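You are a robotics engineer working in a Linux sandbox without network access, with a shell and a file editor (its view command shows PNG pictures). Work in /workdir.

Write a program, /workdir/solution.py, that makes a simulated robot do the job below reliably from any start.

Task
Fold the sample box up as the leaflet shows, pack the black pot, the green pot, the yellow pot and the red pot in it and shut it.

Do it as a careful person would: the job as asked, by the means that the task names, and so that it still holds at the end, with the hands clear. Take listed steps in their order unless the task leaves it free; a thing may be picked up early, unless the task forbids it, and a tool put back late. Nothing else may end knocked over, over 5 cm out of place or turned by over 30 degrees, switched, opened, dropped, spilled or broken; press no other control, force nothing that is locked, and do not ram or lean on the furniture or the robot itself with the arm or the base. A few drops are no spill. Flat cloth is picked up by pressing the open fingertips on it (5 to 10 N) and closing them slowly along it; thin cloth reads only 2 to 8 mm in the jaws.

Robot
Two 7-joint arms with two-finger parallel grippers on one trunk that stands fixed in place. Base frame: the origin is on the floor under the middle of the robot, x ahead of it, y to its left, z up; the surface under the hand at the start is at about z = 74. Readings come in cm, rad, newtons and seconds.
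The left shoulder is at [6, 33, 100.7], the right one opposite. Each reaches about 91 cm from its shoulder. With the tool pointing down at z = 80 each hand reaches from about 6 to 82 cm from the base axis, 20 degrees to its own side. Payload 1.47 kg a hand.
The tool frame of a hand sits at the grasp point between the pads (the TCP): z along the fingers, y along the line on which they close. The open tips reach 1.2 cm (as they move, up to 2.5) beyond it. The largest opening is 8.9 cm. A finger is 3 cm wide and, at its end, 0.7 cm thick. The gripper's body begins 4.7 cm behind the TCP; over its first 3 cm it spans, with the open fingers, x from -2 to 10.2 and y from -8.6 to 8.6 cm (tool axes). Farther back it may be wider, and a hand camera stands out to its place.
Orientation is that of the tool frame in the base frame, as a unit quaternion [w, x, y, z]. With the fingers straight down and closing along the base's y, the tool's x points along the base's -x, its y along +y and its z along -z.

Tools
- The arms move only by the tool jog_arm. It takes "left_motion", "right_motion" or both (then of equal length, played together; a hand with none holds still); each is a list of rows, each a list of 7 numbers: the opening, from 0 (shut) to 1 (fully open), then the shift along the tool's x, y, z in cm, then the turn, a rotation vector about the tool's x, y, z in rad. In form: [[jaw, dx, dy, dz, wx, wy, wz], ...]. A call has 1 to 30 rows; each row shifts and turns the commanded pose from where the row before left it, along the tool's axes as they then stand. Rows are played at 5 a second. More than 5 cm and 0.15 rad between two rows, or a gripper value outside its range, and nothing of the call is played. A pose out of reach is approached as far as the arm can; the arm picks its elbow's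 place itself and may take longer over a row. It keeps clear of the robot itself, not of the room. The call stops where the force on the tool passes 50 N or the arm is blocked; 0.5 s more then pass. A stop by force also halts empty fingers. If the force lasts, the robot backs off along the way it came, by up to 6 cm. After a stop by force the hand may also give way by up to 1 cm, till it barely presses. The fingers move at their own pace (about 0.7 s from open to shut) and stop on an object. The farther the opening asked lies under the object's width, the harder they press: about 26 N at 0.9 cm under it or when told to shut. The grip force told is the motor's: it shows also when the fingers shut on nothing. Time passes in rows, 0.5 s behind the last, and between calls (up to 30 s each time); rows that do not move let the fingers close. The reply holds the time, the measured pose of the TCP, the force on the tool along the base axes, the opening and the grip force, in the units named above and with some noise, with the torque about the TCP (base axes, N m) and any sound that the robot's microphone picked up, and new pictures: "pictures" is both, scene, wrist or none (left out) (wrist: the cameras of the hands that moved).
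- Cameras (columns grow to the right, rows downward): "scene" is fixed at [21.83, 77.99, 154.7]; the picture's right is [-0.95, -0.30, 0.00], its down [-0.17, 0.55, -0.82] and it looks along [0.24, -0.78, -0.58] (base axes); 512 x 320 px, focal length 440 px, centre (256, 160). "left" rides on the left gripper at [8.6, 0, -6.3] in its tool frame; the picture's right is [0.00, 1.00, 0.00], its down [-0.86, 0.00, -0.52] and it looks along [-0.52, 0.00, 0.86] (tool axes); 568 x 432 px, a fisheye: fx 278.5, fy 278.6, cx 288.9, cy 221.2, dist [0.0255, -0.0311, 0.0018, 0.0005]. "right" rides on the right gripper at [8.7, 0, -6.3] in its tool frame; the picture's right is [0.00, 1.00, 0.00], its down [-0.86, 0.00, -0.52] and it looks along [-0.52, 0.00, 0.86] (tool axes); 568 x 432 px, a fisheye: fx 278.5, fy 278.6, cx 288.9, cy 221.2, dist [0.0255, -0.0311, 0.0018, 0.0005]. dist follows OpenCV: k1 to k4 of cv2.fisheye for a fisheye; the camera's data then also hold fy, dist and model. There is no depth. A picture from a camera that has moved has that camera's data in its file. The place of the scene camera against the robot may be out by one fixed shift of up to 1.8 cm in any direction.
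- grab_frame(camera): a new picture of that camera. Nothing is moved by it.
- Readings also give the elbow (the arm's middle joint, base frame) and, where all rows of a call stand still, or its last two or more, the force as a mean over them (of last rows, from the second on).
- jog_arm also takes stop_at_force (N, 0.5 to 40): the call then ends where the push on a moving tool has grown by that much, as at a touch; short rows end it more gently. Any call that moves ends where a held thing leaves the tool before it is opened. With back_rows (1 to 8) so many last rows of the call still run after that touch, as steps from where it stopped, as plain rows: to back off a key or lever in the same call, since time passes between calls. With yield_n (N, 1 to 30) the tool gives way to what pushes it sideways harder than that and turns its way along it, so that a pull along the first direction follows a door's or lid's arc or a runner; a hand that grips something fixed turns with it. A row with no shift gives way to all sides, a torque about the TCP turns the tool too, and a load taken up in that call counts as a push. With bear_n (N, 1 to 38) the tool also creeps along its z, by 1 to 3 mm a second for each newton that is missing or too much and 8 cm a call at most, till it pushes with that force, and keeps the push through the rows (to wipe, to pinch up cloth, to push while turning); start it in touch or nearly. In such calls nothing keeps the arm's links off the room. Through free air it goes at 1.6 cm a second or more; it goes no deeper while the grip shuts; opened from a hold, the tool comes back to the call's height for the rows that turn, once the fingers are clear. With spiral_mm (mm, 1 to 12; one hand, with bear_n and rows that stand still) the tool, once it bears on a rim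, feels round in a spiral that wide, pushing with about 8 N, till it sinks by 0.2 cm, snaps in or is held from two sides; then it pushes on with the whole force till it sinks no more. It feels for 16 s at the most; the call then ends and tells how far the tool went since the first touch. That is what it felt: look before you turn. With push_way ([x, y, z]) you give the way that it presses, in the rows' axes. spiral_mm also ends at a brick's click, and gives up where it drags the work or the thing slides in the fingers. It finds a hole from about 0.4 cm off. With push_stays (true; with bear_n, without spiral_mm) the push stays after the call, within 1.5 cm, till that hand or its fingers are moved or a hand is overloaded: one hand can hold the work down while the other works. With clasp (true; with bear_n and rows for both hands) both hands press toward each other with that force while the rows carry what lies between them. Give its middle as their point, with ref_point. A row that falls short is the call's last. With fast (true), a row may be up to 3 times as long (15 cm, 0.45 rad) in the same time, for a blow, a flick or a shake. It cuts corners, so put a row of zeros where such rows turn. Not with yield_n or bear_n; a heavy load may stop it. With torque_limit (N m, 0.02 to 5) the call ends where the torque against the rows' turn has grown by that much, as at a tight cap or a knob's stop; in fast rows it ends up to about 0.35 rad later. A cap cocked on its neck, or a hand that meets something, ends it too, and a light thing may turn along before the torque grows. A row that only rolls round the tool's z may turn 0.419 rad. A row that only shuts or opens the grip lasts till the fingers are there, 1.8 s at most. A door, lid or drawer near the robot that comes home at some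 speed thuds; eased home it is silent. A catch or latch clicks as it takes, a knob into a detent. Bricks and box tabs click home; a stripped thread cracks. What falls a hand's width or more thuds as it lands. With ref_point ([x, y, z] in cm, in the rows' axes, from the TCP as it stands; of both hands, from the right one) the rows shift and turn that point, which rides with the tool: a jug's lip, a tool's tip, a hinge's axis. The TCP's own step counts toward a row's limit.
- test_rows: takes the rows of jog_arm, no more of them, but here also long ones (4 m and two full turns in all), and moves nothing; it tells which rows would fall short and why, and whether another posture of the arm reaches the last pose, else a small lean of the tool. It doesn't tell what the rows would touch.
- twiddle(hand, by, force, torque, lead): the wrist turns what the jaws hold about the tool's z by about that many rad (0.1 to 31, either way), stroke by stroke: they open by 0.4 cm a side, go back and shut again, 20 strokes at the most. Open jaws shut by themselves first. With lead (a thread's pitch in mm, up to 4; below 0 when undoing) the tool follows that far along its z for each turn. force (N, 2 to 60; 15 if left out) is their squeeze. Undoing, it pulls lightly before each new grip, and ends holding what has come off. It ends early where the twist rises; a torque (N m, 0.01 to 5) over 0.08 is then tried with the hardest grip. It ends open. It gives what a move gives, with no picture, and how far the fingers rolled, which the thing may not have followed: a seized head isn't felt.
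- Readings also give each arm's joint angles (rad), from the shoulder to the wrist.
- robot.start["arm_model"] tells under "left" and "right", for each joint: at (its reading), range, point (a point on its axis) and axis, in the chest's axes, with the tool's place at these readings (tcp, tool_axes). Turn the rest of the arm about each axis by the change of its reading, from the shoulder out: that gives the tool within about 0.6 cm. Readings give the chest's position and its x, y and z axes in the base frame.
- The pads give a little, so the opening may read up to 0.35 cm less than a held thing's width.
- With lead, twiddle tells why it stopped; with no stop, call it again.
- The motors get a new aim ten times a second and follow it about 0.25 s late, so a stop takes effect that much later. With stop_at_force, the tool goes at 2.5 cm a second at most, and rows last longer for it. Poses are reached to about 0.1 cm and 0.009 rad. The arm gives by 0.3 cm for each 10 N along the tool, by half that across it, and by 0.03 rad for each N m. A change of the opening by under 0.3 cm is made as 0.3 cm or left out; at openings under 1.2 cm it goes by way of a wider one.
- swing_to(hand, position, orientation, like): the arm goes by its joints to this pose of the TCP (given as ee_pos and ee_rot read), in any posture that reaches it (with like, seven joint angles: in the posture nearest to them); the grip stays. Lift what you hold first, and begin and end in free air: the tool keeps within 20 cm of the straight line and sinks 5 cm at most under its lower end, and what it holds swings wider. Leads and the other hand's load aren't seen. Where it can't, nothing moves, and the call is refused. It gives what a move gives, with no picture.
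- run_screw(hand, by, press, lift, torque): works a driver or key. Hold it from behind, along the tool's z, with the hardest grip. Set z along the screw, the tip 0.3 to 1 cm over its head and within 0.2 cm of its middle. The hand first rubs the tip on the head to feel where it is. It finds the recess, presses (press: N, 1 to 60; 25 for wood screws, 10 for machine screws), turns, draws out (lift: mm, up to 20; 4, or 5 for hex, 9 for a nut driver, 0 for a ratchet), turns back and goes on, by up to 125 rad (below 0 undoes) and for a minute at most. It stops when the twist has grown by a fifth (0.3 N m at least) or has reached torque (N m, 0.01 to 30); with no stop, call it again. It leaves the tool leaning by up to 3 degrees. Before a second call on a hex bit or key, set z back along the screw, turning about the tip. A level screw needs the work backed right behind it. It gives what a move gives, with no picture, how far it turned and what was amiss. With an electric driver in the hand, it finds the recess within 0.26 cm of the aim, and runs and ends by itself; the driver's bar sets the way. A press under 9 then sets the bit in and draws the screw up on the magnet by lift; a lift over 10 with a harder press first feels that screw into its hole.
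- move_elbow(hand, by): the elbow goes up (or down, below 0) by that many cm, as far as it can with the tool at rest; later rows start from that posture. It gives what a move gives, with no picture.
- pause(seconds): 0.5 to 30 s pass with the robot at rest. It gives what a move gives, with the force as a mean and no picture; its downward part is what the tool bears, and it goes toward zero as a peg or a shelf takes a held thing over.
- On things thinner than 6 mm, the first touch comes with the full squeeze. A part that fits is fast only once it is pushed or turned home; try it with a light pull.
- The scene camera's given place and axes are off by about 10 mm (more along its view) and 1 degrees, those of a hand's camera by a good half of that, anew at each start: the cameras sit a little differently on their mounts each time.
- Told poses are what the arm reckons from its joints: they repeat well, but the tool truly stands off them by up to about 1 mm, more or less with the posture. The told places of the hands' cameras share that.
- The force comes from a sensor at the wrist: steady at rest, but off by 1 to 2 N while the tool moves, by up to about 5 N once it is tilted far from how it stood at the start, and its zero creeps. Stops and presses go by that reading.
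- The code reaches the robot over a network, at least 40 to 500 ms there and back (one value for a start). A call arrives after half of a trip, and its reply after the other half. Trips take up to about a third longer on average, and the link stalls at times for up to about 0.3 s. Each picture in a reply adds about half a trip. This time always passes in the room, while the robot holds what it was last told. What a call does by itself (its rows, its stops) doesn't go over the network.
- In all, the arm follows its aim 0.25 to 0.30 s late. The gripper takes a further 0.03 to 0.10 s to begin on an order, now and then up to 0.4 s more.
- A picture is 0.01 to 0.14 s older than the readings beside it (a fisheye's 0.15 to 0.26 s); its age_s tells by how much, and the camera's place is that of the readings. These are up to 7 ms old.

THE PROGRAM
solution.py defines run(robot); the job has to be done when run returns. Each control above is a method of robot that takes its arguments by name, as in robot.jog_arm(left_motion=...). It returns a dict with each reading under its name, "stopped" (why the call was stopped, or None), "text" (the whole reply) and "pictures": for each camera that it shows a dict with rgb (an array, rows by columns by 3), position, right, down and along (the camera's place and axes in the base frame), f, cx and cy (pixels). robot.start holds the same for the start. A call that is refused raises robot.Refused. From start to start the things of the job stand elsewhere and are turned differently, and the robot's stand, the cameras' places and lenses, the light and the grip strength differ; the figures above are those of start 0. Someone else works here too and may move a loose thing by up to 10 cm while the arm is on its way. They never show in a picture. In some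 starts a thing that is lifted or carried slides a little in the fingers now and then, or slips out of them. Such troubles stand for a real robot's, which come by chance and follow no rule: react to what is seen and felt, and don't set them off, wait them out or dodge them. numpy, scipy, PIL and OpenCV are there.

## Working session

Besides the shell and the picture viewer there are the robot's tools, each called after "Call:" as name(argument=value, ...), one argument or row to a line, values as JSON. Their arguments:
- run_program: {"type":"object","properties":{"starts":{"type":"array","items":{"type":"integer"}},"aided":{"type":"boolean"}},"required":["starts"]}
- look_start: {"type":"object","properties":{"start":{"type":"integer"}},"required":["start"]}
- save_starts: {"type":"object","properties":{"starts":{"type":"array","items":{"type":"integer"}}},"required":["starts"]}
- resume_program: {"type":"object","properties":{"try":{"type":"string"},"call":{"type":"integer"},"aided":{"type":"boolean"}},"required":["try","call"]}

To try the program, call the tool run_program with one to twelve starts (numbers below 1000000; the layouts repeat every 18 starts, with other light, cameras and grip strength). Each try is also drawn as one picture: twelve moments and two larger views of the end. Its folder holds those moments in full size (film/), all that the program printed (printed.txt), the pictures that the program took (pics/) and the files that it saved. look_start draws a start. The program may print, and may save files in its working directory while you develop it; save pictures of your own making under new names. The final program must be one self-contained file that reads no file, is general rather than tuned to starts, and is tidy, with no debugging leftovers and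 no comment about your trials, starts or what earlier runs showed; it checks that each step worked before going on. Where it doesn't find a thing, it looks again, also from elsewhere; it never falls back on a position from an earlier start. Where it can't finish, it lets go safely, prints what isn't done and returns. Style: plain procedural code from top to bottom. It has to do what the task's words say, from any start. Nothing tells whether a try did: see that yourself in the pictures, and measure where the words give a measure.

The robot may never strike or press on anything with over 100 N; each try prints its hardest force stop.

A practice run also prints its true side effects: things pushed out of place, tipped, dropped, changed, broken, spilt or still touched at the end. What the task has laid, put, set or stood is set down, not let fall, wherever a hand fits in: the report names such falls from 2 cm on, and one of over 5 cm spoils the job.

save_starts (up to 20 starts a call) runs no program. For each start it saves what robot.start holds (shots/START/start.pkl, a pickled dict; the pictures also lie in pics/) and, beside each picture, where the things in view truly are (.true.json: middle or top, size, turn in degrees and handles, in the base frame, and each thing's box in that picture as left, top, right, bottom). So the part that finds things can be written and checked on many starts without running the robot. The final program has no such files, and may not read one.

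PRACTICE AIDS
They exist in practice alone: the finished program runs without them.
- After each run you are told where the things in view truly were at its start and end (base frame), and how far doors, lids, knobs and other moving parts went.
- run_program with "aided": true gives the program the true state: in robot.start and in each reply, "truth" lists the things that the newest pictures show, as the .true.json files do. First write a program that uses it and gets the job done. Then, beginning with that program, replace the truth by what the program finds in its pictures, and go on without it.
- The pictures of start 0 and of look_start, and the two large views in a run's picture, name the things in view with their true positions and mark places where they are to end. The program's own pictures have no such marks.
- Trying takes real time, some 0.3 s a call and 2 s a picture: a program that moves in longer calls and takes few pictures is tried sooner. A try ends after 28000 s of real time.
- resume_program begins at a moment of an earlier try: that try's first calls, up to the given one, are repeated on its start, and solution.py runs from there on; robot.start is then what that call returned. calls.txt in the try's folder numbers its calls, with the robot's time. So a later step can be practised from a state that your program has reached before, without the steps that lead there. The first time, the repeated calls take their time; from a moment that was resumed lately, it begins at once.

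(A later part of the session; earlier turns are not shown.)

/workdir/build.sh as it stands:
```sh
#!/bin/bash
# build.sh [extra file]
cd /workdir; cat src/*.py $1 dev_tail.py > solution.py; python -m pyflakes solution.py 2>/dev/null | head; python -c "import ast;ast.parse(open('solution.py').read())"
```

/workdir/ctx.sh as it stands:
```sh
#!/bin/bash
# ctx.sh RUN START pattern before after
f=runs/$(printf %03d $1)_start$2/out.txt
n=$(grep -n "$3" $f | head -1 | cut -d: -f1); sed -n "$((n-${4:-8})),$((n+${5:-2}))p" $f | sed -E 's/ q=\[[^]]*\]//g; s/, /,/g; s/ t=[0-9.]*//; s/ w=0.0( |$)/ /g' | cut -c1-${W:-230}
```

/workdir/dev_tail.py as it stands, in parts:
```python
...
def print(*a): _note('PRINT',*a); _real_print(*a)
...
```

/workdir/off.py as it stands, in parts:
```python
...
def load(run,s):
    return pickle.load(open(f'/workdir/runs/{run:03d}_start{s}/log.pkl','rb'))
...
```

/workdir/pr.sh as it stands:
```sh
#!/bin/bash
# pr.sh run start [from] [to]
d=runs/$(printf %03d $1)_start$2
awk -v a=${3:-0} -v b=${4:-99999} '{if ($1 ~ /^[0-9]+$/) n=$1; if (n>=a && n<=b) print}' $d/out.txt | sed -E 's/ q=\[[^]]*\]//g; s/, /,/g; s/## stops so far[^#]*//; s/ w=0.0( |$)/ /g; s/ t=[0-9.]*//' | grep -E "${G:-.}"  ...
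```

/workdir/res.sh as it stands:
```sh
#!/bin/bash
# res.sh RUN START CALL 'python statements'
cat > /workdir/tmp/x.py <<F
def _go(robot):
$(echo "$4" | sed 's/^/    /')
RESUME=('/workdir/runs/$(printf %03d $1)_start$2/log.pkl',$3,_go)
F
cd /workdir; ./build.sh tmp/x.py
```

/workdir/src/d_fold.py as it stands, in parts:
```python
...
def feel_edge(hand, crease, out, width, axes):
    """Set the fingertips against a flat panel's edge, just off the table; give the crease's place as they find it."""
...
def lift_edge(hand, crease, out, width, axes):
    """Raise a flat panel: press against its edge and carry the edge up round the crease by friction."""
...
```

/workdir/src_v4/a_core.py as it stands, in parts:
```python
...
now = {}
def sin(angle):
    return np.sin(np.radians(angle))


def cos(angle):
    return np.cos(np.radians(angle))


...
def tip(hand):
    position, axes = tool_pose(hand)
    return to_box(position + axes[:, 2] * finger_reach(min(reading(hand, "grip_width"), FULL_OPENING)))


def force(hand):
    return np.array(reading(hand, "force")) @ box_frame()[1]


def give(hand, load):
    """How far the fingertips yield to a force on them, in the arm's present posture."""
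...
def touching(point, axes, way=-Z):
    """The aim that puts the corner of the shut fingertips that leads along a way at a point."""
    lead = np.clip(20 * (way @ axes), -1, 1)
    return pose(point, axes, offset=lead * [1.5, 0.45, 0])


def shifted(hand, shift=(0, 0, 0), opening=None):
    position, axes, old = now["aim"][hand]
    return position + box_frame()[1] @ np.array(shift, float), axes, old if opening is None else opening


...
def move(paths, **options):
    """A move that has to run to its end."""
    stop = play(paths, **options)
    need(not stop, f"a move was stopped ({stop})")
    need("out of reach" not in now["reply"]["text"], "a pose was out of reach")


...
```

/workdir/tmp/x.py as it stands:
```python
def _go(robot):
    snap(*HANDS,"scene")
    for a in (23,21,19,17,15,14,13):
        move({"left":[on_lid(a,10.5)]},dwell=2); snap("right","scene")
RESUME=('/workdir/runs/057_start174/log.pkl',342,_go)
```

```bash
cd /workdir; W=150 ./ctx.sh 57 96 'PRINT fold_side' 28 6; echo; W=150 ./ctx.sh 57 96 'PRINT fold_front' 26 20
```

```text
17 find_blank.look.snap TRUE  box=[43.3,0.1],0.0
   FIT [43.27,0.06,-0.03] 438 1.0  0.6s 
18 hold_down.come_down.travel | l tip=[5.59,1.6,9.19] e=[0.1,-0.0,-0.0] F=[-0.1,-0.1,-0.3] | r tip=[-13.18,-0.05,9.13] e=[-0.0,-0.1,0.1] F=[-0.1,0.2,-
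19 hold_down.come_down.move | l tip=[5.5,1.65,1.93] e=[-0.0,0.0,0.0] F=[-0.2,-0.1,-0.1] | r tip=[-13.14,0.0,2.21] e=[0.0,-0.0,0.0] F=[-0.2,0.2,-0.1] 
20 hold_down.press.move | l tip=[5.23,1.8,0.48] e=[0.2,-0.1,0.9] F=[-5.2,2.5,18.6] 
21 hold_down.press.move | l tip=[5.23,1.81,0.44] e=[0.5,-0.3,1.7] F=[-5.1,0.9,28.8] 
22 hold_down.press.move | l tip=[5.23,1.81,0.43] e=[0.6,-0.4,1.9] F=[-4.5,0.5,31.8] 
23 lift_edge.feel_edge.move | r tip=[-13.28,-0.07,0.29] e=[0.0,0.1,0.3] F=[-1.3,0.1,6.3] 
24 lift_edge.feel_edge.move | r tip=[-15.48,-0.04,0.11] e=[-0.1,-0.0,-0.0] F=[-0.1,-0.0,-0.2] 
25 lift_edge.feel_edge.move | r tip=[-14.66,0.01,0.12] e=[-0.6,-0.0,-0.1] F=[-8.8,-0.3,1.3] 
26 fold_panel.lift_edge.move | r tip=[-14.64,-0.0,0.14] e=[-1.1,-0.1,-0.3] F=[-16.1,0.2,0.5] 
27 fold_panel.lift_edge.move | r tip=[-12.15,-0.03,3.71] e=[-0.1,0.0,-0.0] F=[-0.3,0.1,-0.2] 
28 fold_panel.lift_edge.move | r tip=[-15.28,0.07,3.61] e=[-0.1,0.1,0.0] F=[-0.2,-0.0,-0.6] 
29 lift_edge.feel_edge.move | r tip=[-13.32,0.01,0.29] e=[-0.0,0.1,0.3] F=[-2.4,-0.6,6.0] 
30 lift_edge.feel_edge.move | r tip=[-15.45,0.1,0.13] e=[-0.1,0.1,-0.0] F=[-0.2,-0.1,-0.2] 
31 lift_edge.feel_edge.move | r tip=[-14.55,0.08,0.14] e=[-0.5,0.0,-0.1] F=[-6.6,-1.0,0.5] 
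32 fold_panel.lift_edge.move | r tip=[-14.53,0.07,0.16] e=[-1.1,-0.0,-0.3] F=[-15.8,-1.2,0.5] 
33 fold_panel.lift_edge.move | r tip=[-12.08,0.05,3.72] e=[-0.1,0.1,-0.0] F=[-0.4,0.1,-0.1] 
34 fold_panel.lift_edge.move | r tip=[-15.19,0.11,3.59] e=[-0.1,0.1,0.0] F=[-0.6,0.2,0.0] 
35 lift_edge.feel_edge.move | r tip=[-13.33,0.05,0.29] e=[-0.1,0.2,0.3] F=[-0.4,-1.4,6.3] 
36 lift_edge.feel_edge.move | r tip=[-15.5,0.15,0.14] e=[-0.1,0.2,0.0] F=[-0.2,-0.0,-0.2] 
37 lift_edge.feel_edge.move | r tip=[-14.5,0.13,0.17] e=[-0.4,0.1,-0.1] F=[-5.0,-0.4,0.0] 
38 lift_edge.feel_edge.move | r tip=[-15.55,0.13,0.05] e=[-0.2,0.1,-0.0] F=[-0.5,0.4,-0.1] 
39 lift_edge.feel_edge.move | r tip=[-15.5,0.17,0.16] e=[-0.1,0.2,0.0] F=[-0.4,-0.1,-0.1] 
40 lift_edge.feel_edge.move | r tip=[-14.5,0.17,0.17] e=[-0.4,0.1,-0.1] F=[-4.7,0.2,-0.1] 
41 fold_panel.lift_edge.move | r tip=[-14.48,0.15,0.21] e=[-1.1,0.0,-0.3] F=[-13.9,-0.7,0.3] 
42 fold_panel.lift_edge.move | r tip=[-12.07,0.13,3.8] e=[-0.2,0.2,0.0] F=[-0.5,0.3,-0.2] 
43 fold_panel.lift_edge.move | r tip=[-15.2,0.17,3.59] e=[-0.2,0.2,-0.0] F=[-0.5,0.1,0.1] 
PRINT fold_side: the panel's edge slipped off the fingers
44 work.attempt.let_go | r tip=[-15.26,0.23,11.06] e=[-0.1,0.0,0.1] F=[-0.1,0.3,-0.2] 
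45 work.attempt.let_go | l tip=[4.87,2.14,9.11] e=[-0.5,0.3,-1.9] F=[-0.4,-0.1,-0.3] 
46 look.go_to_lookouts.travel | l tip=[-5.75,20.17,17.76] e=[-0.2,0.1,-1.2] F=[-0.1,-0.3,0.1] | r tip=[-5.44,-10.04,19.03] e=[0.1,-0.1,0.0] F=[-0.3,0.
47 look.go_to_lookouts.travel | l tip=[-5.51,20.01,19.0] e=[-0.0,-0.0,-0.0] F=[0.2,-0.3,-0.2] 
48 work.look.snap TRUE  box=[43.5,0.1],0.0
49 work.look.snap TRUE  box=[43.5,0.1],0.0

139 lift_edge.feel_edge.move | r tip=[-0.02,-19.15,0.3] e=[0.1,0.1,0.2] F=[-1.9,0.7,3.4] 
140 lift_edge.feel_edge.move | r tip=[0.03,-21.32,0.29] e=[0.0,0.1,0.1] F=[-0.8,0.6,0.6] 
141 lift_edge.feel_edge.move | r tip=[0.09,-19.97,0.34] e=[0.1,0.1,0.2] F=[-0.9,0.8,0.6] 
142 lift_edge.feel_edge.move | r tip=[0.02,-21.27,0.2] e=[0.0,0.1,0.2] F=[-1.0,0.9,0.5] 
143 lift_edge.feel_edge.move | r tip=[0.03,-20.79,0.15] e=[0.0,-0.7,0.1] F=[-1.6,-11.5,1.9] 
144 raise_front.lift_edge.move | r tip=[0.01,-20.75,0.28] e=[-0.0,-1.1,0.1] F=[-0.5,-17.5,0.7] 
145 raise_front.lift_edge.move | r tip=[-0.11,-17.92,3.89] e=[0.0,0.1,0.2] F=[-0.8,0.9,0.5] 
146 raise_front.lift_edge.move | r tip=[-0.04,-21.17,3.87] e=[-0.1,0.1,0.2] F=[-0.8,1.0,0.5] 
147 lift_edge.feel_edge.move | r tip=[-0.12,-19.11,0.31] e=[-0.0,0.1,0.2] F=[-0.8,0.9,0.7] 
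148 lift_edge.feel_edge.move | r tip=[0.0,-21.3,0.34] e=[-0.0,0.1,0.2] F=[-0.9,0.9,0.6] 
149 lift_edge.feel_edge.move | r tip=[0.02,-20.0,0.4] e=[-0.0,0.1,0.2] F=[-1.0,0.8,0.5] 
150 lift_edge.feel_edge.move | r tip=[-0.02,-21.28,0.24] e=[-0.0,0.1,0.2] F=[-0.9,0.8,0.5] 
151 lift_edge.feel_edge.move | r tip=[0.01,-20.7,0.19] e=[-0.0,-0.6,0.2] F=[-1.0,-10.0,0.8] 
152 raise_front.lift_edge.move | r tip=[0.03,-20.65,0.37] e=[-0.0,-1.1,0.1] F=[-1.0,-17.4,1.0] 
153 raise_front.lift_edge.move | r tip=[-0.16,-17.76,3.99] e=[-0.0,0.2,0.3] F=[-0.8,0.8,0.3] 
154 raise_front.lift_edge.move | r tip=[0.09,-21.04,3.92] e=[0.1,0.2,0.2] F=[-0.8,1.0,0.5] 
155 lift_edge.feel_edge.move | r tip=[-0.02,-19.07,0.3] e=[0.1,0.1,0.2] F=[-1.0,0.8,0.6] 
156 lift_edge.feel_edge.move | r tip=[0.06,-21.28,0.36] e=[0.0,0.1,0.2] F=[-0.9,0.8,0.6] 
157 lift_edge.feel_edge.move | r tip=[0.07,-19.94,0.43] e=[0.0,0.1,0.3] F=[-0.9,0.9,0.4] 
158 lift_edge.feel_edge.move | r tip=[0.07,-21.22,0.26] e=[0.1,0.2,0.2] F=[-1.0,0.7,0.5] 
159 lift_edge.feel_edge.move | r tip=[0.09,-19.94,0.28] e=[0.1,0.1,0.3] F=[-2.0,0.1,2.6] 
160 lift_edge.feel_edge.move | r tip=[0.05,-21.23,0.17] e=[0.0,0.2,0.3] F=[-1.2,0.9,0.7] 
161 lift_edge.feel_edge.move | r tip=[0.09,-20.63,0.13] e=[0.1,-0.5,0.2] F=[-0.5,-8.7,1.6] 
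162 raise_front.lift_edge.move | r tip=[0.07,-20.59,0.34] e=[0.0,-1.1,0.2] F=[-0.2,-18.1,1.0] 
163 raise_front.lift_edge.move | r tip=[-0.04,-17.75,3.98] e=[0.1,0.1,0.3] F=[-0.9,0.7,0.5] 
164 raise_front.lift_edge.move | r tip=[0.02,-21.01,3.92] e=[0.0,0.1,0.3] F=[-1.1,1.1,0.6] 
PRINT fold_front: the panel's edge slipped off the fingers
165 work.attempt.let_go | r tip=[0.07,-21.05,10.99] e=[0.0,-0.0,-0.0] F=[-1.0,0.8,0.6] 
166 work.attempt.let_go | l tip=[-0.63,3.06,9.6] e=[-0.3,0.2,-1.4] F=[-0.2,0.0,-0.2] 
167 look.go_to_lookouts.travel | l tip=[-5.92,20.25,17.6] e=[-0.4,0.2,-1.4] F=[0.3,-0.0,0.1] | r tip=[-5.52,-10.02,18.96] e=[-0.0,-0.0,-0.0] F=[-1.2,1
168 look.go_to_lookouts.travel | l tip=[-5.49,19.99,19.02] e=[0.0,-0.0,0.0] F=[0.3,-0.3,0.0] 
169 go_to_lookouts.straighten.swing | l tip=[-5.51,20.0,18.98] e=[-0.0,-0.0,-0.0] F=[0.1,0.1,0.4] 
170 work.look.snap TRUE sL=86 eRF=91 eLF=92 eLB=92 fw=1 box=[43.8,0.3],0.0
171 work.look.snap TRUE sL=86 eRF=91 eLF=92 eLB=92 fw=1 box=[43.8,0.3],0.0
   FIT [43.72,0.29,-0.04] 527 0.99 fw=3 iw=-5 ns=86 nfe=95 nbe=90 fs=87 ffe=94 fbe=89 0.9s 
172 hold_down.come_down.travel | l tip=[-0.0,2.6,9.22] e=[0.0,0.0,0.0] F=[-0.1,0.1,0.0] 
173 hold_down.come_down.move | l tip=[-0.01,2.52,2.06] e=[-0.0,-0.1,0.0] F=[-0.3,-0.0,0.1] 
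174 hold_down.press.move | l tip=[-0.24,2.67,0.71] e=[0.2,-0.2,0.8] F=[-3.5,1.1,15.3] 
175 hold_down.press.move | l tip=[-0.24,2.67,0.7] e=[0.5,-0.4,1.5] F=[-2.8,0.2,25.1] 
176 hold_down.press.move | l tip=[-0.24,2.67,0.69] e=[0.6,-0.4,1.7] F=[-3.2,0.2,30.3] 
177 raise_front.come_down.travel | r tip=[-0.04,-19.19,9.1] e=[-0.0,-0.1,0.0] F=[-1.2,0.7,0.5] 
178 raise_front.come_down.move | r tip=[-0.09,-19.13,2.15] e=[-0.1,-0.0,-0.1] F=[-1.2,0.7,0.8] 
179 lift_edge.feel_edge.move | r tip=[-0.15,-19.21,0.28] e=[-0.0,0.0,0.2] F=[-1.6,1.5,5.4] 
180 lift_edge.feel_edge.move | r tip=[-0.11,-21.48,0.13] e=[-0.1,-0.1,0.0] F=[-1.2,0.5,0.9] 
181 lift_edge.feel_edge.move | r tip=[-0.12,-20.85,0.1] e=[-0.1,-0.7,-0.0] F=[-2.6,-9.8,2.1] 
182 raise_front.lift_edge.move | r tip=[-0.12,-20.83,0.11] e=[-0.1,-1.1,-0.0] F=[-2.7,-15.8,3.1] 
183 raise_front.lift_edge.move | r tip=[-0.09,-18.94,4.03] e=[0.0,-0.8,0.4] F=[-3.8,-11.9,11.2] 
```

```bash
cd /workdir; cat > t18.py <<'EOF'
import re,glob,sys,numpy as np
rows=[]
for run in sys.argv[1:]:
  for d in sorted(glob.glob(f'runs/{int(run):03d}_start*')):
    L=[l for l in open(d+'/out.txt').read().split('\n')]
    def P(l):
        g=lambda k:np.array(eval(re.search(k+r'=(\[[^\]]*\])',l).group(1)))
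        return g('tip'),g(' e'),g('F')
    top=None
    for i,l in enumerate(L):
        if 'hold_down.press' in l: hold=P(l)[2][2]
        if 'feel_edge' in l and 'feel_edge' not in L[i-1]: top=P(l)
        if '.lift_edge.move' in l and 'feel_edge' in L[i-1]:
            f=P(L[i-1]);a=P(l);b=P(L[i+1])
            t=a[0]; k=('N' if t[0]<-10 else 'F' if t[0]>10 else '')+('wing' if abs(t[0])>10 and t[1]>15 else 'side' if abs(t[0])>10 else 'flap' if t[1]>0 else 'front')
            ok=np.linalg.norm(b[2][:2])>2.5
            rows.append((k,ok,d[5:],round(top[0][2],2),top[2][2],round(f[0][2]-top[0][2],2),round(a[0][2]-top[0][2],2),a[1][2],round(np.linalg.norm(a[2][:2]),1),a[2][2],round(np.linalg.norm(b[2]),1),hold))
import collections
for k in sorted(set(r[0] for r in rows)):
    R=[r for r in rows if r[0]==k]; G=np.array([r[3:] for r in R if r[1]],float)
    print(k,len(R),'ok',len(G),'mean',np.round(G.mean(0),2),'min',G.min(0),'max',G.max(0))
    for r in R:
        if not r[1]: print('   ',r[2],*[float(x) for x in r[3:]])
EOF
python t18.py 54 57
```

```text
Fside 28 ok 24 mean [ 0.28  7.45 -0.16 -0.16  0.52 17.42  1.44 13.73 32.91] min [ 0.25  5.9  -0.25 -0.25  0.3  15.3  -0.2   5.5  31.1 ] max [ 0.3   9.   -0.08  0.    0.7  20.5   5.2  19.4  35.9 ]
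    054_start37 0.27 6.7 -0.12 -0.07 0.5 17.8 0.4 0.3 31.4
    057_start21 0.28 7.6 -0.16 -0.13 0.3 17.3 0.0 0.4 32.5
    057_start31 0.31 7.3 -0.16 -0.14 0.3 17.5 0.8 0.3 35.9
    057_start31 0.31 7.5 -0.14 -0.13 0.3 17.3 0.4 0.5 35.9
Fwing 23 ok 22 mean [ 0.29  6.85 -0.14 -0.12  0.59 17.5   0.6  11.4  33.14] min [ 0.16  4.3  -0.24 -0.27  0.4  16.1  -0.4   5.1  30.8 ] max [ 0.38  9.6  -0.08  0.05  0.8  19.6   3.3  16.3  36.1 ]
    057_start18 0.36 6.8 -0.14 0.02 0.7 18.6 0.0 0.4 34.3
Nside 36 ok 24 mean [ 0.28  7.33 -0.21 -0.2  -0.32 17.56  2.83 19.2  33.5 ] min [ 0.22  5.1  -0.25 -0.26 -0.5  14.1  -0.2   6.6  31.4 ] max [ 0.32 12.   -0.13 -0.12 -0.1  20.2   6.   26.9  35.1 ]
    054_start174 0.28 7.5 -0.22 -0.21 -0.3 15.9 3.4 0.5 33.2
    054_start18 0.29 7.5 -0.18 -0.17 -0.1 15.2 1.3 0.0 32.2
    054_start77 0.29 5.5 -0.19 -0.18 -0.4 17.5 2.6 0.7 34.3
    057_start174 0.3 7.6 -0.17 -0.16 -0.3 14.0 2.2 0.3 33.1
    057_start18 0.27 8.7 -0.19 -0.15 -0.1 15.7 1.7 0.1 31.4
    057_start18 0.28 8.0 -0.22 -0.25 -0.1 16.0 2.0 0.1 31.4
    057_start22 0.27 8.0 -0.2 -0.18 -0.3 18.2 5.2 0.5 31.6
    057_start37 0.27 7.2 -0.15 -0.14 -0.3 11.9 0.6 0.3 34.0
    057_start37 0.29 9.5 -0.18 -0.17 -0.3 13.8 1.0 0.3 34.0
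    057_start96 0.29 6.3 -0.17 -0.15 -0.3 16.1 0.5 0.4 31.8
    057_start96 0.29 6.0 -0.15 -0.13 -0.3 15.8 0.5 0.4 31.8
    057_start96 0.29 6.3 -0.12 -0.08 -0.3 13.9 0.3 0.6 31.8
Nwing 38 ok 22 mean [ 0.27  7.92 -0.2  -0.19 -0.37 20.1   4.96 20.23 33.33] min [ 0.16  2.6  -0.27 -0.27 -0.5  16.5   0.3   4.9  30.5 ] max [ 3.20e-01  1.54e+01 -1.20e-01 -1.00e-02 -3.00e-01  2.52e+01  1.73e+01
  3.28e+01  3.60e+01]
    054_start116 0.17 6.6 -0.24 -0.23 -0.4 21.3 7.2 0.6 30.5
    054_start18 0.29 5.9 -0.17 -0.15 -0.4 17.7 0.9 0.3 33.7
    054_start18 0.32 6.4 -0.19 -0.16 -0.4 17.7 1.7 0.6 33.7
    054_start18 0.29 6.2 -0.16 -0.14 -0.4 19.4 2.0 0.5 33.7
    054_start18 0.31 6.5 -0.22 -0.21 -0.4 19.0 1.9 0.5 35.7
    054_start18 0.29 6.3 -0.21 -0.2 -0.4 19.5 1.7 0.7 35.7
    054_start214 0.23 9.7 -0.17 -0.17 -0.4 20.0 6.0 0.3 31.7
    054_start37 0.27 7.5 -0.26 -0.21 -0.3 17.2 1.0 0.4 31.5
    054_start56 0.31 7.4 -0.18 -0.16 -0.4 17.1 1.9 0.4 31.3
    054_start96 0.23 6.1 -0.19 -0.18 -0.4 19.7 5.2 0.2 32.2
    057_start174 0.27 6.5 -0.21 -0.22 -0.4 19.9 3.7 0.6 36.0
    057_start18 0.28 14.1 -0.27 -0.25 -0.4 23.0 10.6 0.4 33.7
    057_start21 0.29 7.5 -0.19 -0.17 -0.3 17.1 1.5 0.4 33.8
    057_start22 0.28 6.9 -0.18 -0.16 -0.3 21.2 5.4 0.7 32.3
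    057_start37 0.29 4.5 -0.15 -0.17 -0.4 18.7 0.9 0.6 34.1
    057_start56 0.3 6.6 -0.15 -0.13 -0.4 19.4 2.0 0.1 33.3
flap 27 ok 22 mean [ 2.800e-01  7.200e+00 -1.900e-01 -1.700e-01  1.000e-02  1.764e+01
  1.800e+00  1.559e+01  3.378e+01] min [ 0.17  3.7  -0.26 -0.27 -0.1  14.8  -0.3   3.7  30.5 ] max [ 0.36 11.8  -0.14 -0.05  0.1  20.5   7.3  26.3  35.9 ]
    054_start116 0.16 4.4 -0.15 -0.15 -0.0 14.6 1.3 0.9 30.5
    054_start136 0.36 7.2 -0.16 -0.15 -0.0 17.1 1.9 0.5 33.2
    054_start155 0.28 2.7 -0.16 0.0 0.1 12.6 0.1 0.5 35.6
    054_start96 0.25 7.2 -0.15 -0.13 0.1 16.8 0.7 0.2 35.0
    057_start174 0.29 4.2 -0.14 -0.15 0.0 14.1 0.3 1.3 34.9
front 33 ok 24 mean [ 2.900e-01  5.940e+00 -1.900e-01 -1.500e-01 -1.000e-02  1.724e+01
  7.000e-01  1.436e+01  2.797e+01] min [ 0.24  1.6  -0.27 -0.3  -0.1  14.3  -0.5   4.2  25.8 ] max [ 0.32 10.4  -0.1   0.14  0.2  19.3   3.1  20.4  30.6 ]
    054_start155 0.31 6.9 -0.15 -0.15 -0.1 17.4 0.3 0.8 28.7
    054_start214 0.32 4.8 -0.14 -0.03 0.0 14.3 0.1 0.4 29.7
    054_start56 0.29 6.7 -0.14 -0.14 -0.0 15.7 0.4 0.9 26.7
    054_start77 0.27 6.9 -0.14 -0.13 0.0 17.8 1.4 0.5 30.6
    054_start96 0.28 5.7 -0.17 -0.16 -0.0 18.1 2.8 1.1 28.7
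    057_start77 0.3 2.8 -0.14 -0.07 0.1 19.2 0.0 0.7 27.3
    057_start96 0.3 3.4 -0.15 -0.02 0.1 17.5 0.7 1.3 28.3
    057_start96 0.31 0.7 -0.12 0.06 0.1 17.4 1.0 1.2 28.3
    057_start96 0.3 0.6 -0.17 0.04 0.2 18.1 1.0 1.2 28.3
```

```bash
cd /workdir; cat > tmp/exp.py <<'EOF'
def _trial(hand,crease,out,width,axes,key,push=17,deg=2,lag=1.0,end=14,first=0.0,bias=0.0):
    def at(reach, height, load=0 * Z):
        return touching(felt + reach * out + height * Z - give(hand, load), axes, -out)
    felt, idle = feel_edge(hand, crease, out, width, axes)
    z0=tip(hand)[2]
    move({hand: [at(width, 0, 12 * out), at(width, bias, push * out)]}, dwell=2)
    f0=force(hand)-idle; z1=tip(hand)[2]
    extra = give(hand, np.clip(push - (force(hand) - idle) @ out, -6, 10) * out) @ out
    arc = [at(width * cos(a) - extra * (1 - a / 54), width * sin(a) - lag*min(0.3, a / 30)+bias,
              (push - a / 10) * (cos(a) * out + sin(a) * Z) + min(4, a / 4) * (sin(a) * out - cos(a) * Z))
           for a in (0, 0, *np.arange(deg, end+0.1, deg))]
    move({hand: arc}, dwell=2)
    f=force(hand)-idle; t=tip(hand)
    print(f'TRIAL push={push} deg={deg} lag={lag} bias={bias} | z {z0:.2f} {z1:.2f} F0 {f0@out:.1f} {f0[2]:.1f} | end z {t[2]:.2f} F {f@out:.1f} {f[2]:.1f} {"OK" if f@out>3 else "--"}  miss {(felt-crease)@out:.2f}')
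    move({hand: [shifted(hand,1.5*out),at(width+1,2),at(width-1.5,2)]},step=1.5)
    return crease+((felt-crease)@out)*out
EOF
cat > tmp/mk.sh <<'EOF'
#!/bin/bash
cd /workdir; ./res.sh $1 $2 $3 "$4"; cat tmp/exp.py tmp/x.py > tmp/y.py; ./build.sh tmp/y.py
EOF
chmod +x tmp/mk.sh; tmp/mk.sh 57 96 22 'c=-8.15*X
for kw in [{},{},dict(deg=4.66),dict(deg=4.66),dict(deg=1),dict(deg=1),dict(push=12),dict(push=12),dict(push=22),dict(push=22),dict(deg=14),dict(deg=14),{},{}]:
    try: c=_trial("right",c,-X,5.0,stance(),"sL",**kw)
    except RuntimeError as e: print(e); move({"right":[shifted("right",2*Z)]})'
```

```text
(no output)
```

Call:
resume_program(
  try="057_start96",
  call=22,
)

```text
start 96: the program ran to its end; ended at 231 s after 91 calls; force stops 0; side effects: sb box is still touched; picture: runs/059_start96/film.png
truly, at the start (base frame, cm): sample box middle [43.3, 0.1, 74.1], turned 0.0 degrees; black pot middle [64.6, 12.4, 75.2], turned 44.0 degrees; sample box inside top [43.3, 0.3, 74.3], turned 0.0 degrees; green pot middle [66.7, -5.2, 75.2], turned 45.0 degrees; yellow pot middle [63.0, -26.1, 75.2], turned 1.0 degrees; red pot middle [66.8, -14.3, 75.2], turned 59.0 degrees; sample box lid middle [43.4, 22.0, 74.1], turned to 0.0 degrees (shut 90.0, open 0.0); sample box inner wall middle [43.3, -16.9, 74.1], turned to -0.0 degrees (shut 90.0, open 0.0); sample box back wall middle [43.3, 11.3, 74.1], turned to -0.0 degrees (shut 90.0, open 0.0); sample box wall top middle [43.3, -14.0, 74.1], turned to -0.0 degrees (shut 90.0, open 0.0); sample box left lid wing middle [33.7, 22.4, 74.1], turned to 0.0 degrees (shut 90.0, open 0.0); sample box right lid wing middle [53.1, 22.3, 74.1], turned to 0.0 degrees (shut 90.0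, open 0.0); sample box left back ear middle [32.6, 11.3, 74.1], turned to 0.0 degrees (shut 90.0, open 0.0); sample box front wall middle [43.3, -11.1, 74.1], turned to -0.0 degrees (shut 90.0, open 0.0); sample box left front ear middle [32.6, -11.1, 74.1], turned to -0.0 degrees (shut 90.0, open 0.0); sample box right back ear middle [54.0, 11.2, 74.1], turned to 0.0 degrees (shut 90.0, open 0.0)
truly, at the end (base frame, cm): sample box middle [44.0, 0.1, 74.1], turned 1.0 degrees; black pot middle [64.6, 12.4, 75.2], turned 44.0 degrees; sample box inside top [44.0, 0.3, 74.3], turned 1.0 degrees; green pot middle [66.7, -5.2, 75.2], turned 45.0 degrees; yellow pot middle [63.0, -26.1, 75.2], turned 1.0 degrees; red pot middle [66.8, -14.3, 75.2], turned 59.0 degrees; sample box left side middle [33.3, 0.0, 74.2], turned to -0.0 degrees (shut 90.0, open 0.0); sample box right side middle [54.7, 0.2, 74.2], turned to 0.7 degrees (shut 90.0, open 0.0); sample box right back ear middle [54.6, 11.4, 74.2], turned to 0.2 degrees (shut 90.0, open 0.0); sample box back wall middle [43.9, 11.3, 74.2], turned to 0.2 degrees (shut 90.0, open 0.0); sample box left front ear middle [33.4, -11.3, 74.2], turned to 0.1 degrees (shut 90.0, open 0.0); sample box left back ear middle [33.2, 11.1, 74.2], turned to 0.3 degrees (shut 90.0, open 0.0); sample box right front ear middle [54.8, -11.0, 74.2], turned to -0.0 degrees (shut 90.0, open 0.0); sample box front wall middle [44.1, -11.1, 74.2], turned to 0.0 degrees (shut 90.0, open 0.0); sample box wall top middle [44.1, -14.0, 74.2], turned to -0.0 degrees (shut 90.0, open 0.0); sample box right lid wing middle [53.4, 22.5, 74.2], turned to 0.0 degrees (shut 90.0, open 0.0)
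truly, parts that move: sample box lid turns from 90 (shut) to 0 (open) degrees: 0 at the start, 0 to 0 on the way, -0 at the end; sample box inner wall turns from 90 (shut) to 0 (open) degrees: -0 at the start, -0 to -0 on the way, -0 at the end; sample box back wall turns from 90 (shut) to 0 (open) degrees: -0 at the start, -0 to 0.3 on the way, 0.2 at the end; sample box wall top turns from 90 (shut) to 0 (open) degrees: -0 at the start, -0 to -0 on the way, -0 at the end; sample box left lid wing turns from 90 (shut) to 0 (open) degrees: 0 at the start, 0 to 0 on the way, -0 at the end; sample box right lid wing turns from 90 (shut) to 0 (open) degrees: 0 at the start, 0 to 0 on the way, 0 at the end; sample box left back ear turns from 90 (shut) to 0 (open) degrees: 0 at the start, 0 to 0.3 on the way, 0.3 at the end; sample box front wall turns from 90 (shut) to 0 (open) degrees: -0 at the start, -0 to -0 on the way, 0 at the end
TRIAL push=17 deg=2 lag=1.0 bias=0.0 | z 0.11 0.13 F0 16.7 1.9 | end z 0.97 F 15.0 -0.8 OK  miss -0.00
TRIAL push=17 deg=2 lag=1.0 bias=0.0 | z 0.10 0.12 F0 15.8 1.0 | end z 0.89 F 16.4 -0.5 OK  miss -0.08
TRIAL push=17 deg=4.66 lag=1.0 bias=0.0 | z 0.14 0.16 F0 14.8 0.4 | end z 0.97 F 16.4 -0.6 OK  miss -0.07
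TRIAL push=17 deg=4.66 lag=1.0 bias=0.0 | z 0.12 0.13 F0 15.0 0.4 | end z 1.02 F 15.8 -1.2 OK  miss -0.04
TRIAL push=17 deg=1 lag=1.0 bias=0.0 | z 0.13 0.15 F0 15.4 0.3 | end z 0.98 F 15.1 -0.6 OK  miss -0.05
TRIAL push=17 deg=1 lag=1.0 bias=0.0 | z 0.13 0.15 F0 15.2 0.3 | end z 0.97 F 15.2 -0.7 OK  miss -0.04
TRIAL push=12 deg=2 lag=1.0 bias=0.0 | z 0.12 0.14 F0 9.1 0.1 | end z 0.99 F 11.7 -1.2 OK  miss -0.07
TRIAL push=12 deg=2 lag=1.0 bias=0.0 | z 0.12 0.14 F0 9.4 -0.2 | end z 0.91 F 12.0 -1.7 OK  miss -0.01
TRIAL push=22 deg=2 lag=1.0 bias=0.0 | z 0.11 0.17 F0 18.6 0.0 | end z 0.89 F 20.4 -0.2 OK  miss -0.03
TRIAL push=22 deg=2 lag=1.0 bias=0.0 | z 0.15 0.14 F0 19.8 0.7 | end z 0.89 F 20.0 -0.1 OK  miss -0.10
TRIAL push=17 deg=14 lag=1.0 bias=0.0 | z 0.16 0.18 F0 14.0 0.2 | end z 0.93 F 16.2 -0.6 OK  miss -0.09
TRIAL push=17 deg=14 lag=1.0 bias=0.0 | z 0.14 0.19 F0 14.1 0.1 | end z 0.88 F 16.6 -0.6 OK  miss 0.01
TRIAL push=17 deg=2 lag=1.0 bias=0.0 | z 0.12 0.14 F0 14.0 -0.2 | end z 0.89 F 16.5 -0.8 OK  miss -0.03
TRIAL push=17 deg=2 lag=1.0 bias=0.0 | z 0.07 0.07 F0 14.1 -0.2 | end z 0.83 F 15.7 -0.7 OK  miss -0.02
```

```bash
cd /workdir; W=150 ./pr.sh 57 96 48 64; tmp/mk.sh 57 96 22 'c=-8.15*X
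for kw in [dict(end=16),dict(end=18),dict(end=20),dict(end=22),dict(end=24),dict(end=26),dict(end=30)]:
    try: c=_trial("right",c,-X,5.0,stance(),"sL",**kw)
    except RuntimeError as e: print(e); move({"right":[shifted("right",2*Z)]})'
```

```text
48 work.look.snap TRUE  box=[43.5,0.1],0.0
49 work.look.snap TRUE  box=[43.5,0.1],0.0
   FIT [43.5,0.02,0.16] 456 1.0  0.3s 
50 hold_down.come_down.travel | l tip=[5.56,1.64,9.3] e=[0.0,0.0,0.1] F=[-0.0,-0.1,-0.2] | r tip=[-13.14,-0.01,9.09] e=[0.0,-0.0,0.0] F=[-0.4,0.3,0.2]
51 hold_down.come_down.move | l tip=[5.57,1.71,1.97] e=[0.0,0.1,0.1] F=[-0.1,-0.4,0.1] | r tip=[-13.09,-0.02,2.17] e=[0.1,-0.0,-0.0] F=[-0.4,0.4,0.3] 
52 hold_down.press.move | l tip=[5.25,1.84,0.5] e=[0.2,-0.1,0.9] F=[-4.3,2.2,15.8] 
53 hold_down.press.move | l tip=[5.24,1.85,0.46] e=[0.5,-0.3,1.8] F=[-3.9,1.8,28.1] 
54 hold_down.press.move | l tip=[5.24,1.84,0.43] e=[0.7,-0.4,2.1] F=[-3.8,1.0,34.5] 
55 lift_edge.feel_edge.move | r tip=[-13.22,-0.02,0.27] e=[0.0,0.1,0.3] F=[-1.6,-0.6,6.7] 
56 lift_edge.feel_edge.move | r tip=[-15.37,-0.01,0.15] e=[-0.0,-0.0,0.0] F=[-0.3,0.4,0.1] 
57 lift_edge.feel_edge.move | r tip=[-14.66,0.01,0.09] e=[-0.6,-0.0,-0.1] F=[-10.0,1.2,0.1] 
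58 fold_panel.lift_edge.move | r tip=[-14.65,0.0,0.07] e=[-1.1,-0.1,-0.4] F=[-17.5,-0.7,1.2] 
59 fold_panel.lift_edge.move | r tip=[-12.8,-0.03,3.92] e=[-0.7,0.1,0.2] F=[-17.0,-3.1,12.5] 
60 fold_panel.lift_edge.move | r tip=[-15.17,0.01,3.48] e=[-0.0,-0.0,-0.1] F=[0.0,0.3,0.1] 
61 fold_panel.push_up.move | r tip=[-10.33,-6.09,3.76] e=[-0.2,0.1,-0.0] F=[-3.9,1.6,1.6] 
62 fold_inward.fold_panel.move | r tip=[-6.61,-5.56,2.22] e=[-0.1,0.1,0.4] F=[-6.7,-2.1,10.5] 
63 fold_inward.fold_panel.wait
64 fold_inward.fold_panel.move | r tip=[-11.19,-6.4,3.39] e=[-0.0,0.0,-0.0] F=[-0.1,1.2,-0.2] 
```

Call:
resume_program(
  try="057_start96",
  call=22,
)

```text
start 96: the program ran to its end; ended at 151 s after 48 calls; force stops 0; side effects: sb box is still touched; picture: runs/060_start96/film.png
truly, at the start (base frame, cm): sample box middle [43.3, 0.1, 74.1], turned 0.0 degrees; black pot middle [64.6, 12.4, 75.2], turned 44.0 degrees; sample box inside top [43.3, 0.3, 74.3], turned 0.0 degrees; green pot middle [66.7, -5.2, 75.2], turned 45.0 degrees; yellow pot middle [63.0, -26.1, 75.2], turned 1.0 degrees; red pot middle [66.8, -14.3, 75.2], turned 59.0 degrees; sample box lid middle [43.4, 22.0, 74.1], turned to 0.0 degrees (shut 90.0, open 0.0); sample box inner wall middle [43.3, -16.9, 74.1], turned to -0.0 degrees (shut 90.0, open 0.0); sample box back wall middle [43.3, 11.3, 74.1], turned to -0.0 degrees (shut 90.0, open 0.0); sample box wall top middle [43.3, -14.0, 74.1], turned to -0.0 degrees (shut 90.0, open 0.0); sample box left lid wing middle [33.7, 22.4, 74.1], turned to 0.0 degrees (shut 90.0, open 0.0); sample box right lid wing middle [53.1, 22.3, 74.1], turned to 0.0 degrees (shut 90.0, open 0.0); sample box left back ear middle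 [32.6, 11.3, 74.1], turned to 0.0 degrees (shut 90.0, open 0.0); sample box front wall middle [43.3, -11.1, 74.1], turned to -0.0 degrees (shut 90.0, open 0.0); sample box left front ear middle [32.6, -11.1, 74.1], turned to -0.0 degrees (shut 90.0, open 0.0); sample box right back ear middle [54.0, 11.2, 74.1], turned to 0.0 degrees (shut 90.0, open 0.0)
truly, at the end (base frame, cm): sample box middle [43.8, 0.1, 74.1], turned 0.0 degrees; black pot middle [64.6, 12.4, 75.2], turned 44.0 degrees; sample box inside top [43.8, 0.3, 74.3], turned 0.0 degrees; green pot middle [66.7, -5.2, 75.2], turned 45.0 degrees; yellow pot middle [63.0, -26.1, 75.2], turned 1.0 degrees; sample box left side middle [33.1, 0.1, 74.8], turned to 14.5 degrees (shut 90.0, open 0.0); sample box right side middle [54.5, 0.1, 74.2], turned to 0.3 degrees (shut 90.0, open 0.0); sample box right back ear middle [54.5, 11.3, 74.2], turned to 0.2 degrees (shut 90.0, open 0.0); sample box back wall middle [43.8, 11.3, 74.2], turned to 0.2 degrees (shut 90.0, open 0.0); sample box left back ear middle [33.1, 11.2, 74.8], turned to 0.2 degrees (shut 90.0, open 0.0); sample box left front ear middle [33.2, -11.2, 74.8], turned to 0.0 degrees (shut 90.0, open 0.0); sample box right front ear middle [54.5, -11.1, 74.2], turned to 0.0 degrees (shut 90.0, open 0.0); sample box front wall middle [43.8, -11.1, 74.2], turned to 0.0 degrees (shut 90.0, open 0.0); sample box wall top middle [43.8, -14.0, 74.2], turned to -0.0 degrees (shut 90.0, open 0.0); sample box right lid wing middle [53.4, 22.4, 74.2], turned to 0.0 degrees (shut 90.0, open 0.0); sample box lid middle [43.7, 22.0, 74.2], turned to -0.2 degrees (shut 90.0, open 0.0)
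truly, parts that move: sample box lid turns from 90 (shut) to 0 (open) degrees: 0 at the start, -0.3 to 0 on the way, -0.2 at the end; sample box inner wall turns from 90 (shut) to 0 (open) degrees: -0 at the start, -0 to -0 on the way, -0 at the end; sample box back wall turns from 90 (shut) to 0 (open) degrees: -0 at the start, -0 to 0.3 on the way, 0.2 at the end; sample box wall top turns from 90 (shut) to 0 (open) degrees: -0 at the start, -0 to -0 on the way, -0 at the end; sample box left lid wing turns from 90 (shut) to 0 (open) degrees: 0 at the start, 0 to 0 on the way, 0 at the end; sample box right lid wing turns from 90 (shut) to 0 (open) degrees: 0 at the start, 0 to 0 on the way, 0 at the end; sample box left back ear turns from 90 (shut) to 0 (open) degrees: 0 at the start, 0 to 0.2 on the way, 0.2 at the end; sample box front wall turns from 90 (shut) to 0 (open) degrees: -0 at the start, -0 to -0 on the way, 0 at the end
TRIAL push=17 deg=2 lag=1.0 bias=0.0 | z 0.10 0.12 F0 16.8 2.2 | end z 1.08 F 14.8 -1.1 OK  miss -0.00
TRIAL push=17 deg=2 lag=1.0 bias=0.0 | z 0.11 0.12 F0 17.1 1.6 | end z 1.28 F 15.4 -0.1 OK  miss -0.09
TRIAL push=17 deg=2 lag=1.0 bias=0.0 | z 0.13 0.13 F0 14.4 0.5 | end z 1.34 F 16.8 -0.6 OK  miss -0.06
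TRIAL push=17 deg=2 lag=1.0 bias=0.0 | z 0.10 0.13 F0 16.2 0.0 | end z 1.59 F 15.4 -0.6 OK  miss -0.10
TRIAL push=17 deg=2 lag=1.0 bias=0.0 | z 0.14 0.22 F0 15.1 0.9 | end z 1.78 F 15.6 0.3 OK  miss -0.05
TRIAL push=17 deg=2 lag=1.0 bias=0.0 | z 0.14 0.22 F0 15.1 0.8 | end z 2.04 F 13.7 1.6 OK  miss -0.06
TRIAL push=17 deg=2 lag=1.0 bias=0.0 | z 0.12 0.24 F0 15.6 1.4 | end z 2.36 F 8.6 0.5 OK  miss -0.09
```

```bash
cd /workdir; python - <<'EOF'
import pickle,numpy as np
np.set_printoptions(linewidth=200,suppress=True)
for d,ns in (('057_start96',(26,27,59)),('060_start96',(26,27))):
    L=pickle.load(open(f'runs/{d}/log.pkl','rb'))
    for l in L:
        if l['n'] in ns:
            m=np.array(l['kw']['right_motion']); print(d,l['n'],l['r']['clock'],len(m),{k:v for k,v in l['kw'].items() if 'motion' not in k}); print(np.round(m[:16,[1,2,3]].T,2))
            print(l['r']['right_joint angles'], l['r']['left_force'], l['r']['left_ee_pos'])
EOF
```

```text
057_start96 26 55.1 4 {}
[[ 0.2   0.34  0.    0.  ]
 [-0.04 -0.04  0.    0.  ]
 [-0.11 -0.1   0.    0.  ]]
[0.394, 0.225, 0.541, 2.478, -0.204, 0.501, 1.094] [-3.4, 0.1, 30.9] [48.89, 2.73, 76.68]
057_start96 27 61.6 28 {}
[[ 0.08  0.   -0.01 -0.01  0.    0.01  0.01  0.02  0.03  0.04  0.02  0.03  0.03  0.04  0.04  0.05]
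 [-0.    0.    0.    0.    0.    0.    0.    0.    0.    0.    0.01  0.01  0.01  0.01  0.01  0.01]
 [ 0.    0.   -0.1  -0.1  -0.1  -0.1  -0.13 -0.17 -0.17 -0.17 -0.14 -0.14 -0.14 -0.13 -0.13 -0.13]]
[0.354, 0.141, 0.555, 2.438, -0.124, 0.59, 1.007] [-3.5, 0.9, 33.0] [48.94, 2.75, 76.67]
057_start96 59 135.2 28 {}
[[-0.01  0.   -0.01 -0.    0.    0.01  0.02  0.03  0.03  0.04  0.03  0.03  0.04  0.04  0.05  0.05]
 [ 0.    0.    0.    0.    0.    0.    0.    0.    0.    0.    0.01  0.01  0.01  0.01  0.01  0.01]
 [ 0.    0.   -0.1  -0.1  -0.1  -0.1  -0.13 -0.17 -0.17 -0.17 -0.14 -0.14 -0.14 -0.13 -0.13 -0.13]]
[0.307, 0.134, 0.609, 2.442, -0.127, 0.602, 1.009] [-1.1, 0.1, 32.5] [49.18, 2.75, 76.68]
060_start96 26 55.3 4 {}
[[ 0.22  0.34  0.    0.  ]
 [-0.05 -0.04  0.    0.  ]
 [-0.08 -0.1   0.    0.  ]]
[0.394, 0.227, 0.541, 2.477, -0.206, 0.504, 1.098] [-3.4, 0.1, 30.7] [48.88, 2.74, 76.7]
060_start96 27 58.5 12 {}
[[ 0.02  0.   -0.01 -0.01  0.    0.01  0.02  0.02  0.03  0.04  0.    0.  ]
 [ 0.    0.    0.    0.    0.    0.    0.    0.    0.    0.    0.    0.  ]
 [ 0.    0.   -0.1  -0.1  -0.1  -0.1  -0.13 -0.17 -0.17 -0.17  0.    0.  ]]
[0.384, 0.199, 0.555, 2.473, -0.171, 0.531, 1.07] [-3.1, 0.8, 32.5] [48.93, 2.74, 76.68]
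```

```bash
cd /workdir; tmp/mk.sh 57 96 22 'c=-8.15*X
try: lift_edge("right",c,-X,5.0,stance())
except RuntimeError as e: print(e)
snap("scene","right")'
```

```text
(no output)
```

Call:
resume_program(
  try="057_start96",
  call=22,
  aided=true,
)

```text
start 96: the program ran to its end; ended at 96 s after 20 calls; force stops 0; side effects: sb box is still touched; picture: runs/061_start96/film.png
truly, at the start (base frame, cm): sample box middle [43.3, 0.1, 74.1], turned 0.0 degrees; black pot middle [64.6, 12.4, 75.2], turned 44.0 degrees; sample box inside top [43.3, 0.3, 74.3], turned 0.0 degrees; green pot middle [66.7, -5.2, 75.2], turned 45.0 degrees; yellow pot middle [63.0, -26.1, 75.2], turned 1.0 degrees; red pot middle [66.8, -14.3, 75.2], turned 59.0 degrees; sample box lid middle [43.4, 22.0, 74.1], turned to 0.0 degrees (shut 90.0, open 0.0); sample box inner wall middle [43.3, -16.9, 74.1], turned to -0.0 degrees (shut 90.0, open 0.0); sample box back wall middle [43.3, 11.3, 74.1], turned to -0.0 degrees (shut 90.0, open 0.0); sample box wall top middle [43.3, -14.0, 74.1], turned to -0.0 degrees (shut 90.0, open 0.0); sample box left lid wing middle [33.7, 22.4, 74.1], turned to 0.0 degrees (shut 90.0, open 0.0); sample box right lid wing middle [53.1, 22.3, 74.1], turned to 0.0 degrees (shut 90.0, open 0.0); sample box left back ear middle [32.6, 11.3, 74.1], turned to 0.0 degrees (shut 90.0, open 0.0); sample box front wall middle [43.3, -11.1, 74.1], turned to -0.0 degrees (shut 90.0, open 0.0); sample box left front ear middle [32.6, -11.1, 74.1], turned to -0.0 degrees (shut 90.0, open 0.0); sample box right back ear middle [54.0, 11.2, 74.1], turned to 0.0 degrees (shut 90.0, open 0.0)
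truly, at the end (base frame, cm): sample box middle [43.5, 0.1, 74.1], turned 0.0 degrees; black pot middle [64.6, 12.4, 75.2], turned 44.0 degrees; sample box inside top [43.5, 0.3, 74.3], turned 0.0 degrees; green pot middle [66.7, -5.2, 75.2], turned 45.0 degrees; yellow pot middle [63.0, -26.1, 75.2], turned 1.0 degrees; sample box right side middle [54.3, 0.1, 74.2], turned to 0.2 degrees (shut 90.0, open 0.0); sample box left side middle [32.8, 0.2, 74.3], turned to 4.0 degrees (shut 90.0, open 0.0); sample box right back ear middle [54.3, 11.2, 74.2], turned to 0.2 degrees (shut 90.0, open 0.0); sample box back wall middle [43.6, 11.3, 74.1], turned to 0.2 degrees (shut 90.0, open 0.0); sample box left back ear middle [32.9, 11.3, 74.3], turned to 0.1 degrees (shut 90.0, open 0.0); sample box left front ear middle [32.8, -11.1, 74.3], turned to 0.0 degrees (shut 90.0, open 0.0); sample box right front ear middle [54.2, -11.2, 74.2], turned to 0.0 degrees (shut 90.0, open 0.0); sample box front wall middle [43.5, -11.1, 74.2], turned to 0.0 degrees (shut 90.0, open 0.0); sample box wall top middle [43.5, -14.0, 74.2], turned to -0.0 degrees (shut 90.0, open 0.0); sample box right lid wing middle [53.3, 22.3, 74.2], turned to 0.0 degrees (shut 90.0, open 0.0); sample box lid middle [43.6, 22.0, 74.2], turned to -0.1 degrees (shut 90.0, open 0.0)
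truly, parts that move: sample box lid turns from 90 (shut) to 0 (open) degrees: 0 at the start, -0.1 to 0 on the way, -0.1 at the end; sample box inner wall turns from 90 (shut) to 0 (open) degrees: -0 at the start, -0 to -0 on the way, -0 at the end; sample box back wall turns from 90 (shut) to 0 (open) degrees: -0 at the start, -0 to 0.2 on the way, 0.2 at the end; sample box wall top turns from 90 (shut) to 0 (open) degrees: -0 at the start, -0 to -0 on the way, -0 at the end; sample box left lid wing turns from 90 (shut) to 0 (open) degrees: 0 at the start, 0 to 0 on the way, 0 at the end; sample box right lid wing turns from 90 (shut) to 0 (open) degrees: 0 at the start, 0 to 0 on the way, 0 at the end; sample box left back ear turns from 90 (shut) to 0 (open) degrees: 0 at the start, 0 to 0.1 on the way, 0.1 at the end; sample box front wall turns from 90 (shut) to 0 (open) degrees: -0 at the start, -0 to -0 on the way, 0 at the end
the panel's edge slipped off the fingers
```

```bash
cd /workdir; W=150 ./pr.sh 61 96
```

```text
23 lift_edge.feel_edge.move | r tip=[-13.26,-0.03,0.3] e=[0.0,0.1,0.3] F=[-0.0,0.6,4.7] 
24 lift_edge.feel_edge.move | r tip=[-15.46,-0.01,0.14] e=[-0.1,-0.0,-0.0] F=[-0.2,0.2,-0.2] 
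25 lift_edge.feel_edge.move | r tip=[-14.64,-0.03,0.12] e=[-0.6,-0.1,-0.1] F=[-8.7,0.1,0.9] 
26 lift_edge.move | r tip=[-14.63,-0.0,0.15] e=[-1.1,-0.1,-0.3] F=[-17.2,-1.8,1.5] 
27 lift_edge.move | r tip=[-12.08,-0.03,3.81] e=[-0.0,0.0,0.1] F=[-0.4,-0.0,-0.1] 
28 lift_edge.move | r tip=[-15.22,0.04,3.59] e=[-0.1,0.0,0.0] F=[-0.2,0.1,-0.3] 
29 lift_edge.feel_edge.move | r tip=[-13.18,0.02,0.28] e=[0.1,0.1,0.3] F=[-0.6,-1.3,6.5] 
30 lift_edge.feel_edge.move | r tip=[-15.42,0.06,0.12] e=[-0.1,0.1,-0.0] F=[-0.2,0.1,-0.2] 
31 lift_edge.feel_edge.move | r tip=[-14.57,-0.0,0.13] e=[-0.5,-0.0,-0.1] F=[-7.9,-1.9,1.5] 
32 lift_edge.move | r tip=[-14.55,-0.01,0.15] e=[-1.1,-0.1,-0.3] F=[-17.2,-2.2,1.8] 
33 lift_edge.move | r tip=[-11.99,0.01,3.71] e=[-0.0,0.1,-0.0] F=[-0.6,-0.0,-0.4] 
34 lift_edge.move | r tip=[-15.07,0.09,3.57] e=[0.0,0.1,-0.0] F=[-0.5,-0.0,-0.1] 
35 lift_edge.feel_edge.move | r tip=[-13.16,0.05,0.3] e=[0.1,0.2,0.3] F=[-0.4,-0.9,5.8] 
36 lift_edge.feel_edge.move | r tip=[-15.37,0.14,0.16] e=[-0.0,0.1,0.0] F=[-0.1,0.1,0.0] 
37 lift_edge.feel_edge.move | r tip=[-14.5,0.08,0.16] e=[-0.4,0.0,-0.1] F=[-6.4,-1.0,0.6] 
38 lift_edge.move | r tip=[-14.48,0.11,0.14] e=[-1.1,-0.0,-0.4] F=[-16.7,-2.0,1.5] 
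39 lift_edge.move | r tip=[-11.93,0.14,3.73] e=[-0.0,0.2,-0.0] F=[-0.3,0.2,-0.2] 
40 lift_edge.move | r tip=[-15.05,0.11,3.61] e=[-0.0,0.1,0.0] F=[-0.4,0.2,0.0] 
PRINT the panel's edge slipped off the fingers
41 snap TRUE sL=4 box=[43.5,0.1],0.0
42 snap TRUE sL=4 box=[43.5,0.1],0.0
```

```bash
cd /workdir; cat > tmp/exp.py <<'EOF'
def _trial(hand,crease,out,width,axes,stops,push=17,deg=2,lag=1.0,fade=0.1,tang=4,see=False):
    def at(reach, height, load=0 * Z):
        return touching(felt + reach * out + height * Z - give(hand, load), axes, -out)
    felt, idle = feel_edge(hand, crease, out, width, axes)
    move({hand: [at(width, 0, 12 * out), at(width, 0, push * out)]}, dwell=2)
    extra = give(hand, np.clip(push - (force(hand) - idle) @ out, -6, 10) * out) @ out
    def A(a): return at(width * cos(a) - extra * (1 - a / 54), width * sin(a) - lag*min(0.3, a / 30),
              (push - a * fade) * (cos(a) * out + sin(a) * Z) + min(tang, a / 4) * (sin(a) * out - cos(a) * Z))
    arcs=[[A(a) for a in np.arange(s,e+.1,deg)[1:]] for s,e in zip([-2*deg]+stops,stops)]
    arcs[0][0]=arcs[0][1]
    for arc,e in zip(arcs,stops):
        move({hand: arc}, dwell=2)
        f=force(hand)-idle; t=tip(hand); th=np.nan
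        if see:
            r=now['robot'].grab_frame(camera='scene'); th=[x['now'] for x in r.get('truth',[]) if x['name'].endswith(see)]
        r=(t-felt)@out-1.5; z=t[2]-.15; a=np.degrees(np.arctan2(z,r))
        print(f'a={e} tip r {np.hypot(r,z):.2f} ang {a:.1f} true {th} F {f@out:.1f} {f[2]:.1f} N {f@out*cos(a)+f[2]*sin(a):.1f} T {f@out*sin(a)-f[2]*cos(a):.1f}')
        if f@out<2: break
    move({hand: [shifted(hand,1.5*out),at(width+1,3),at(width-1.5,3)]},step=1.5)
    return f@out>2
EOF
tmp/mk.sh 57 96 22 '_trial("right",-8.15*X,-X,5.0,stance(),[6,12,16,20,24,28,32,38,44,54],see="left side")'
```

```text
(no output)
```

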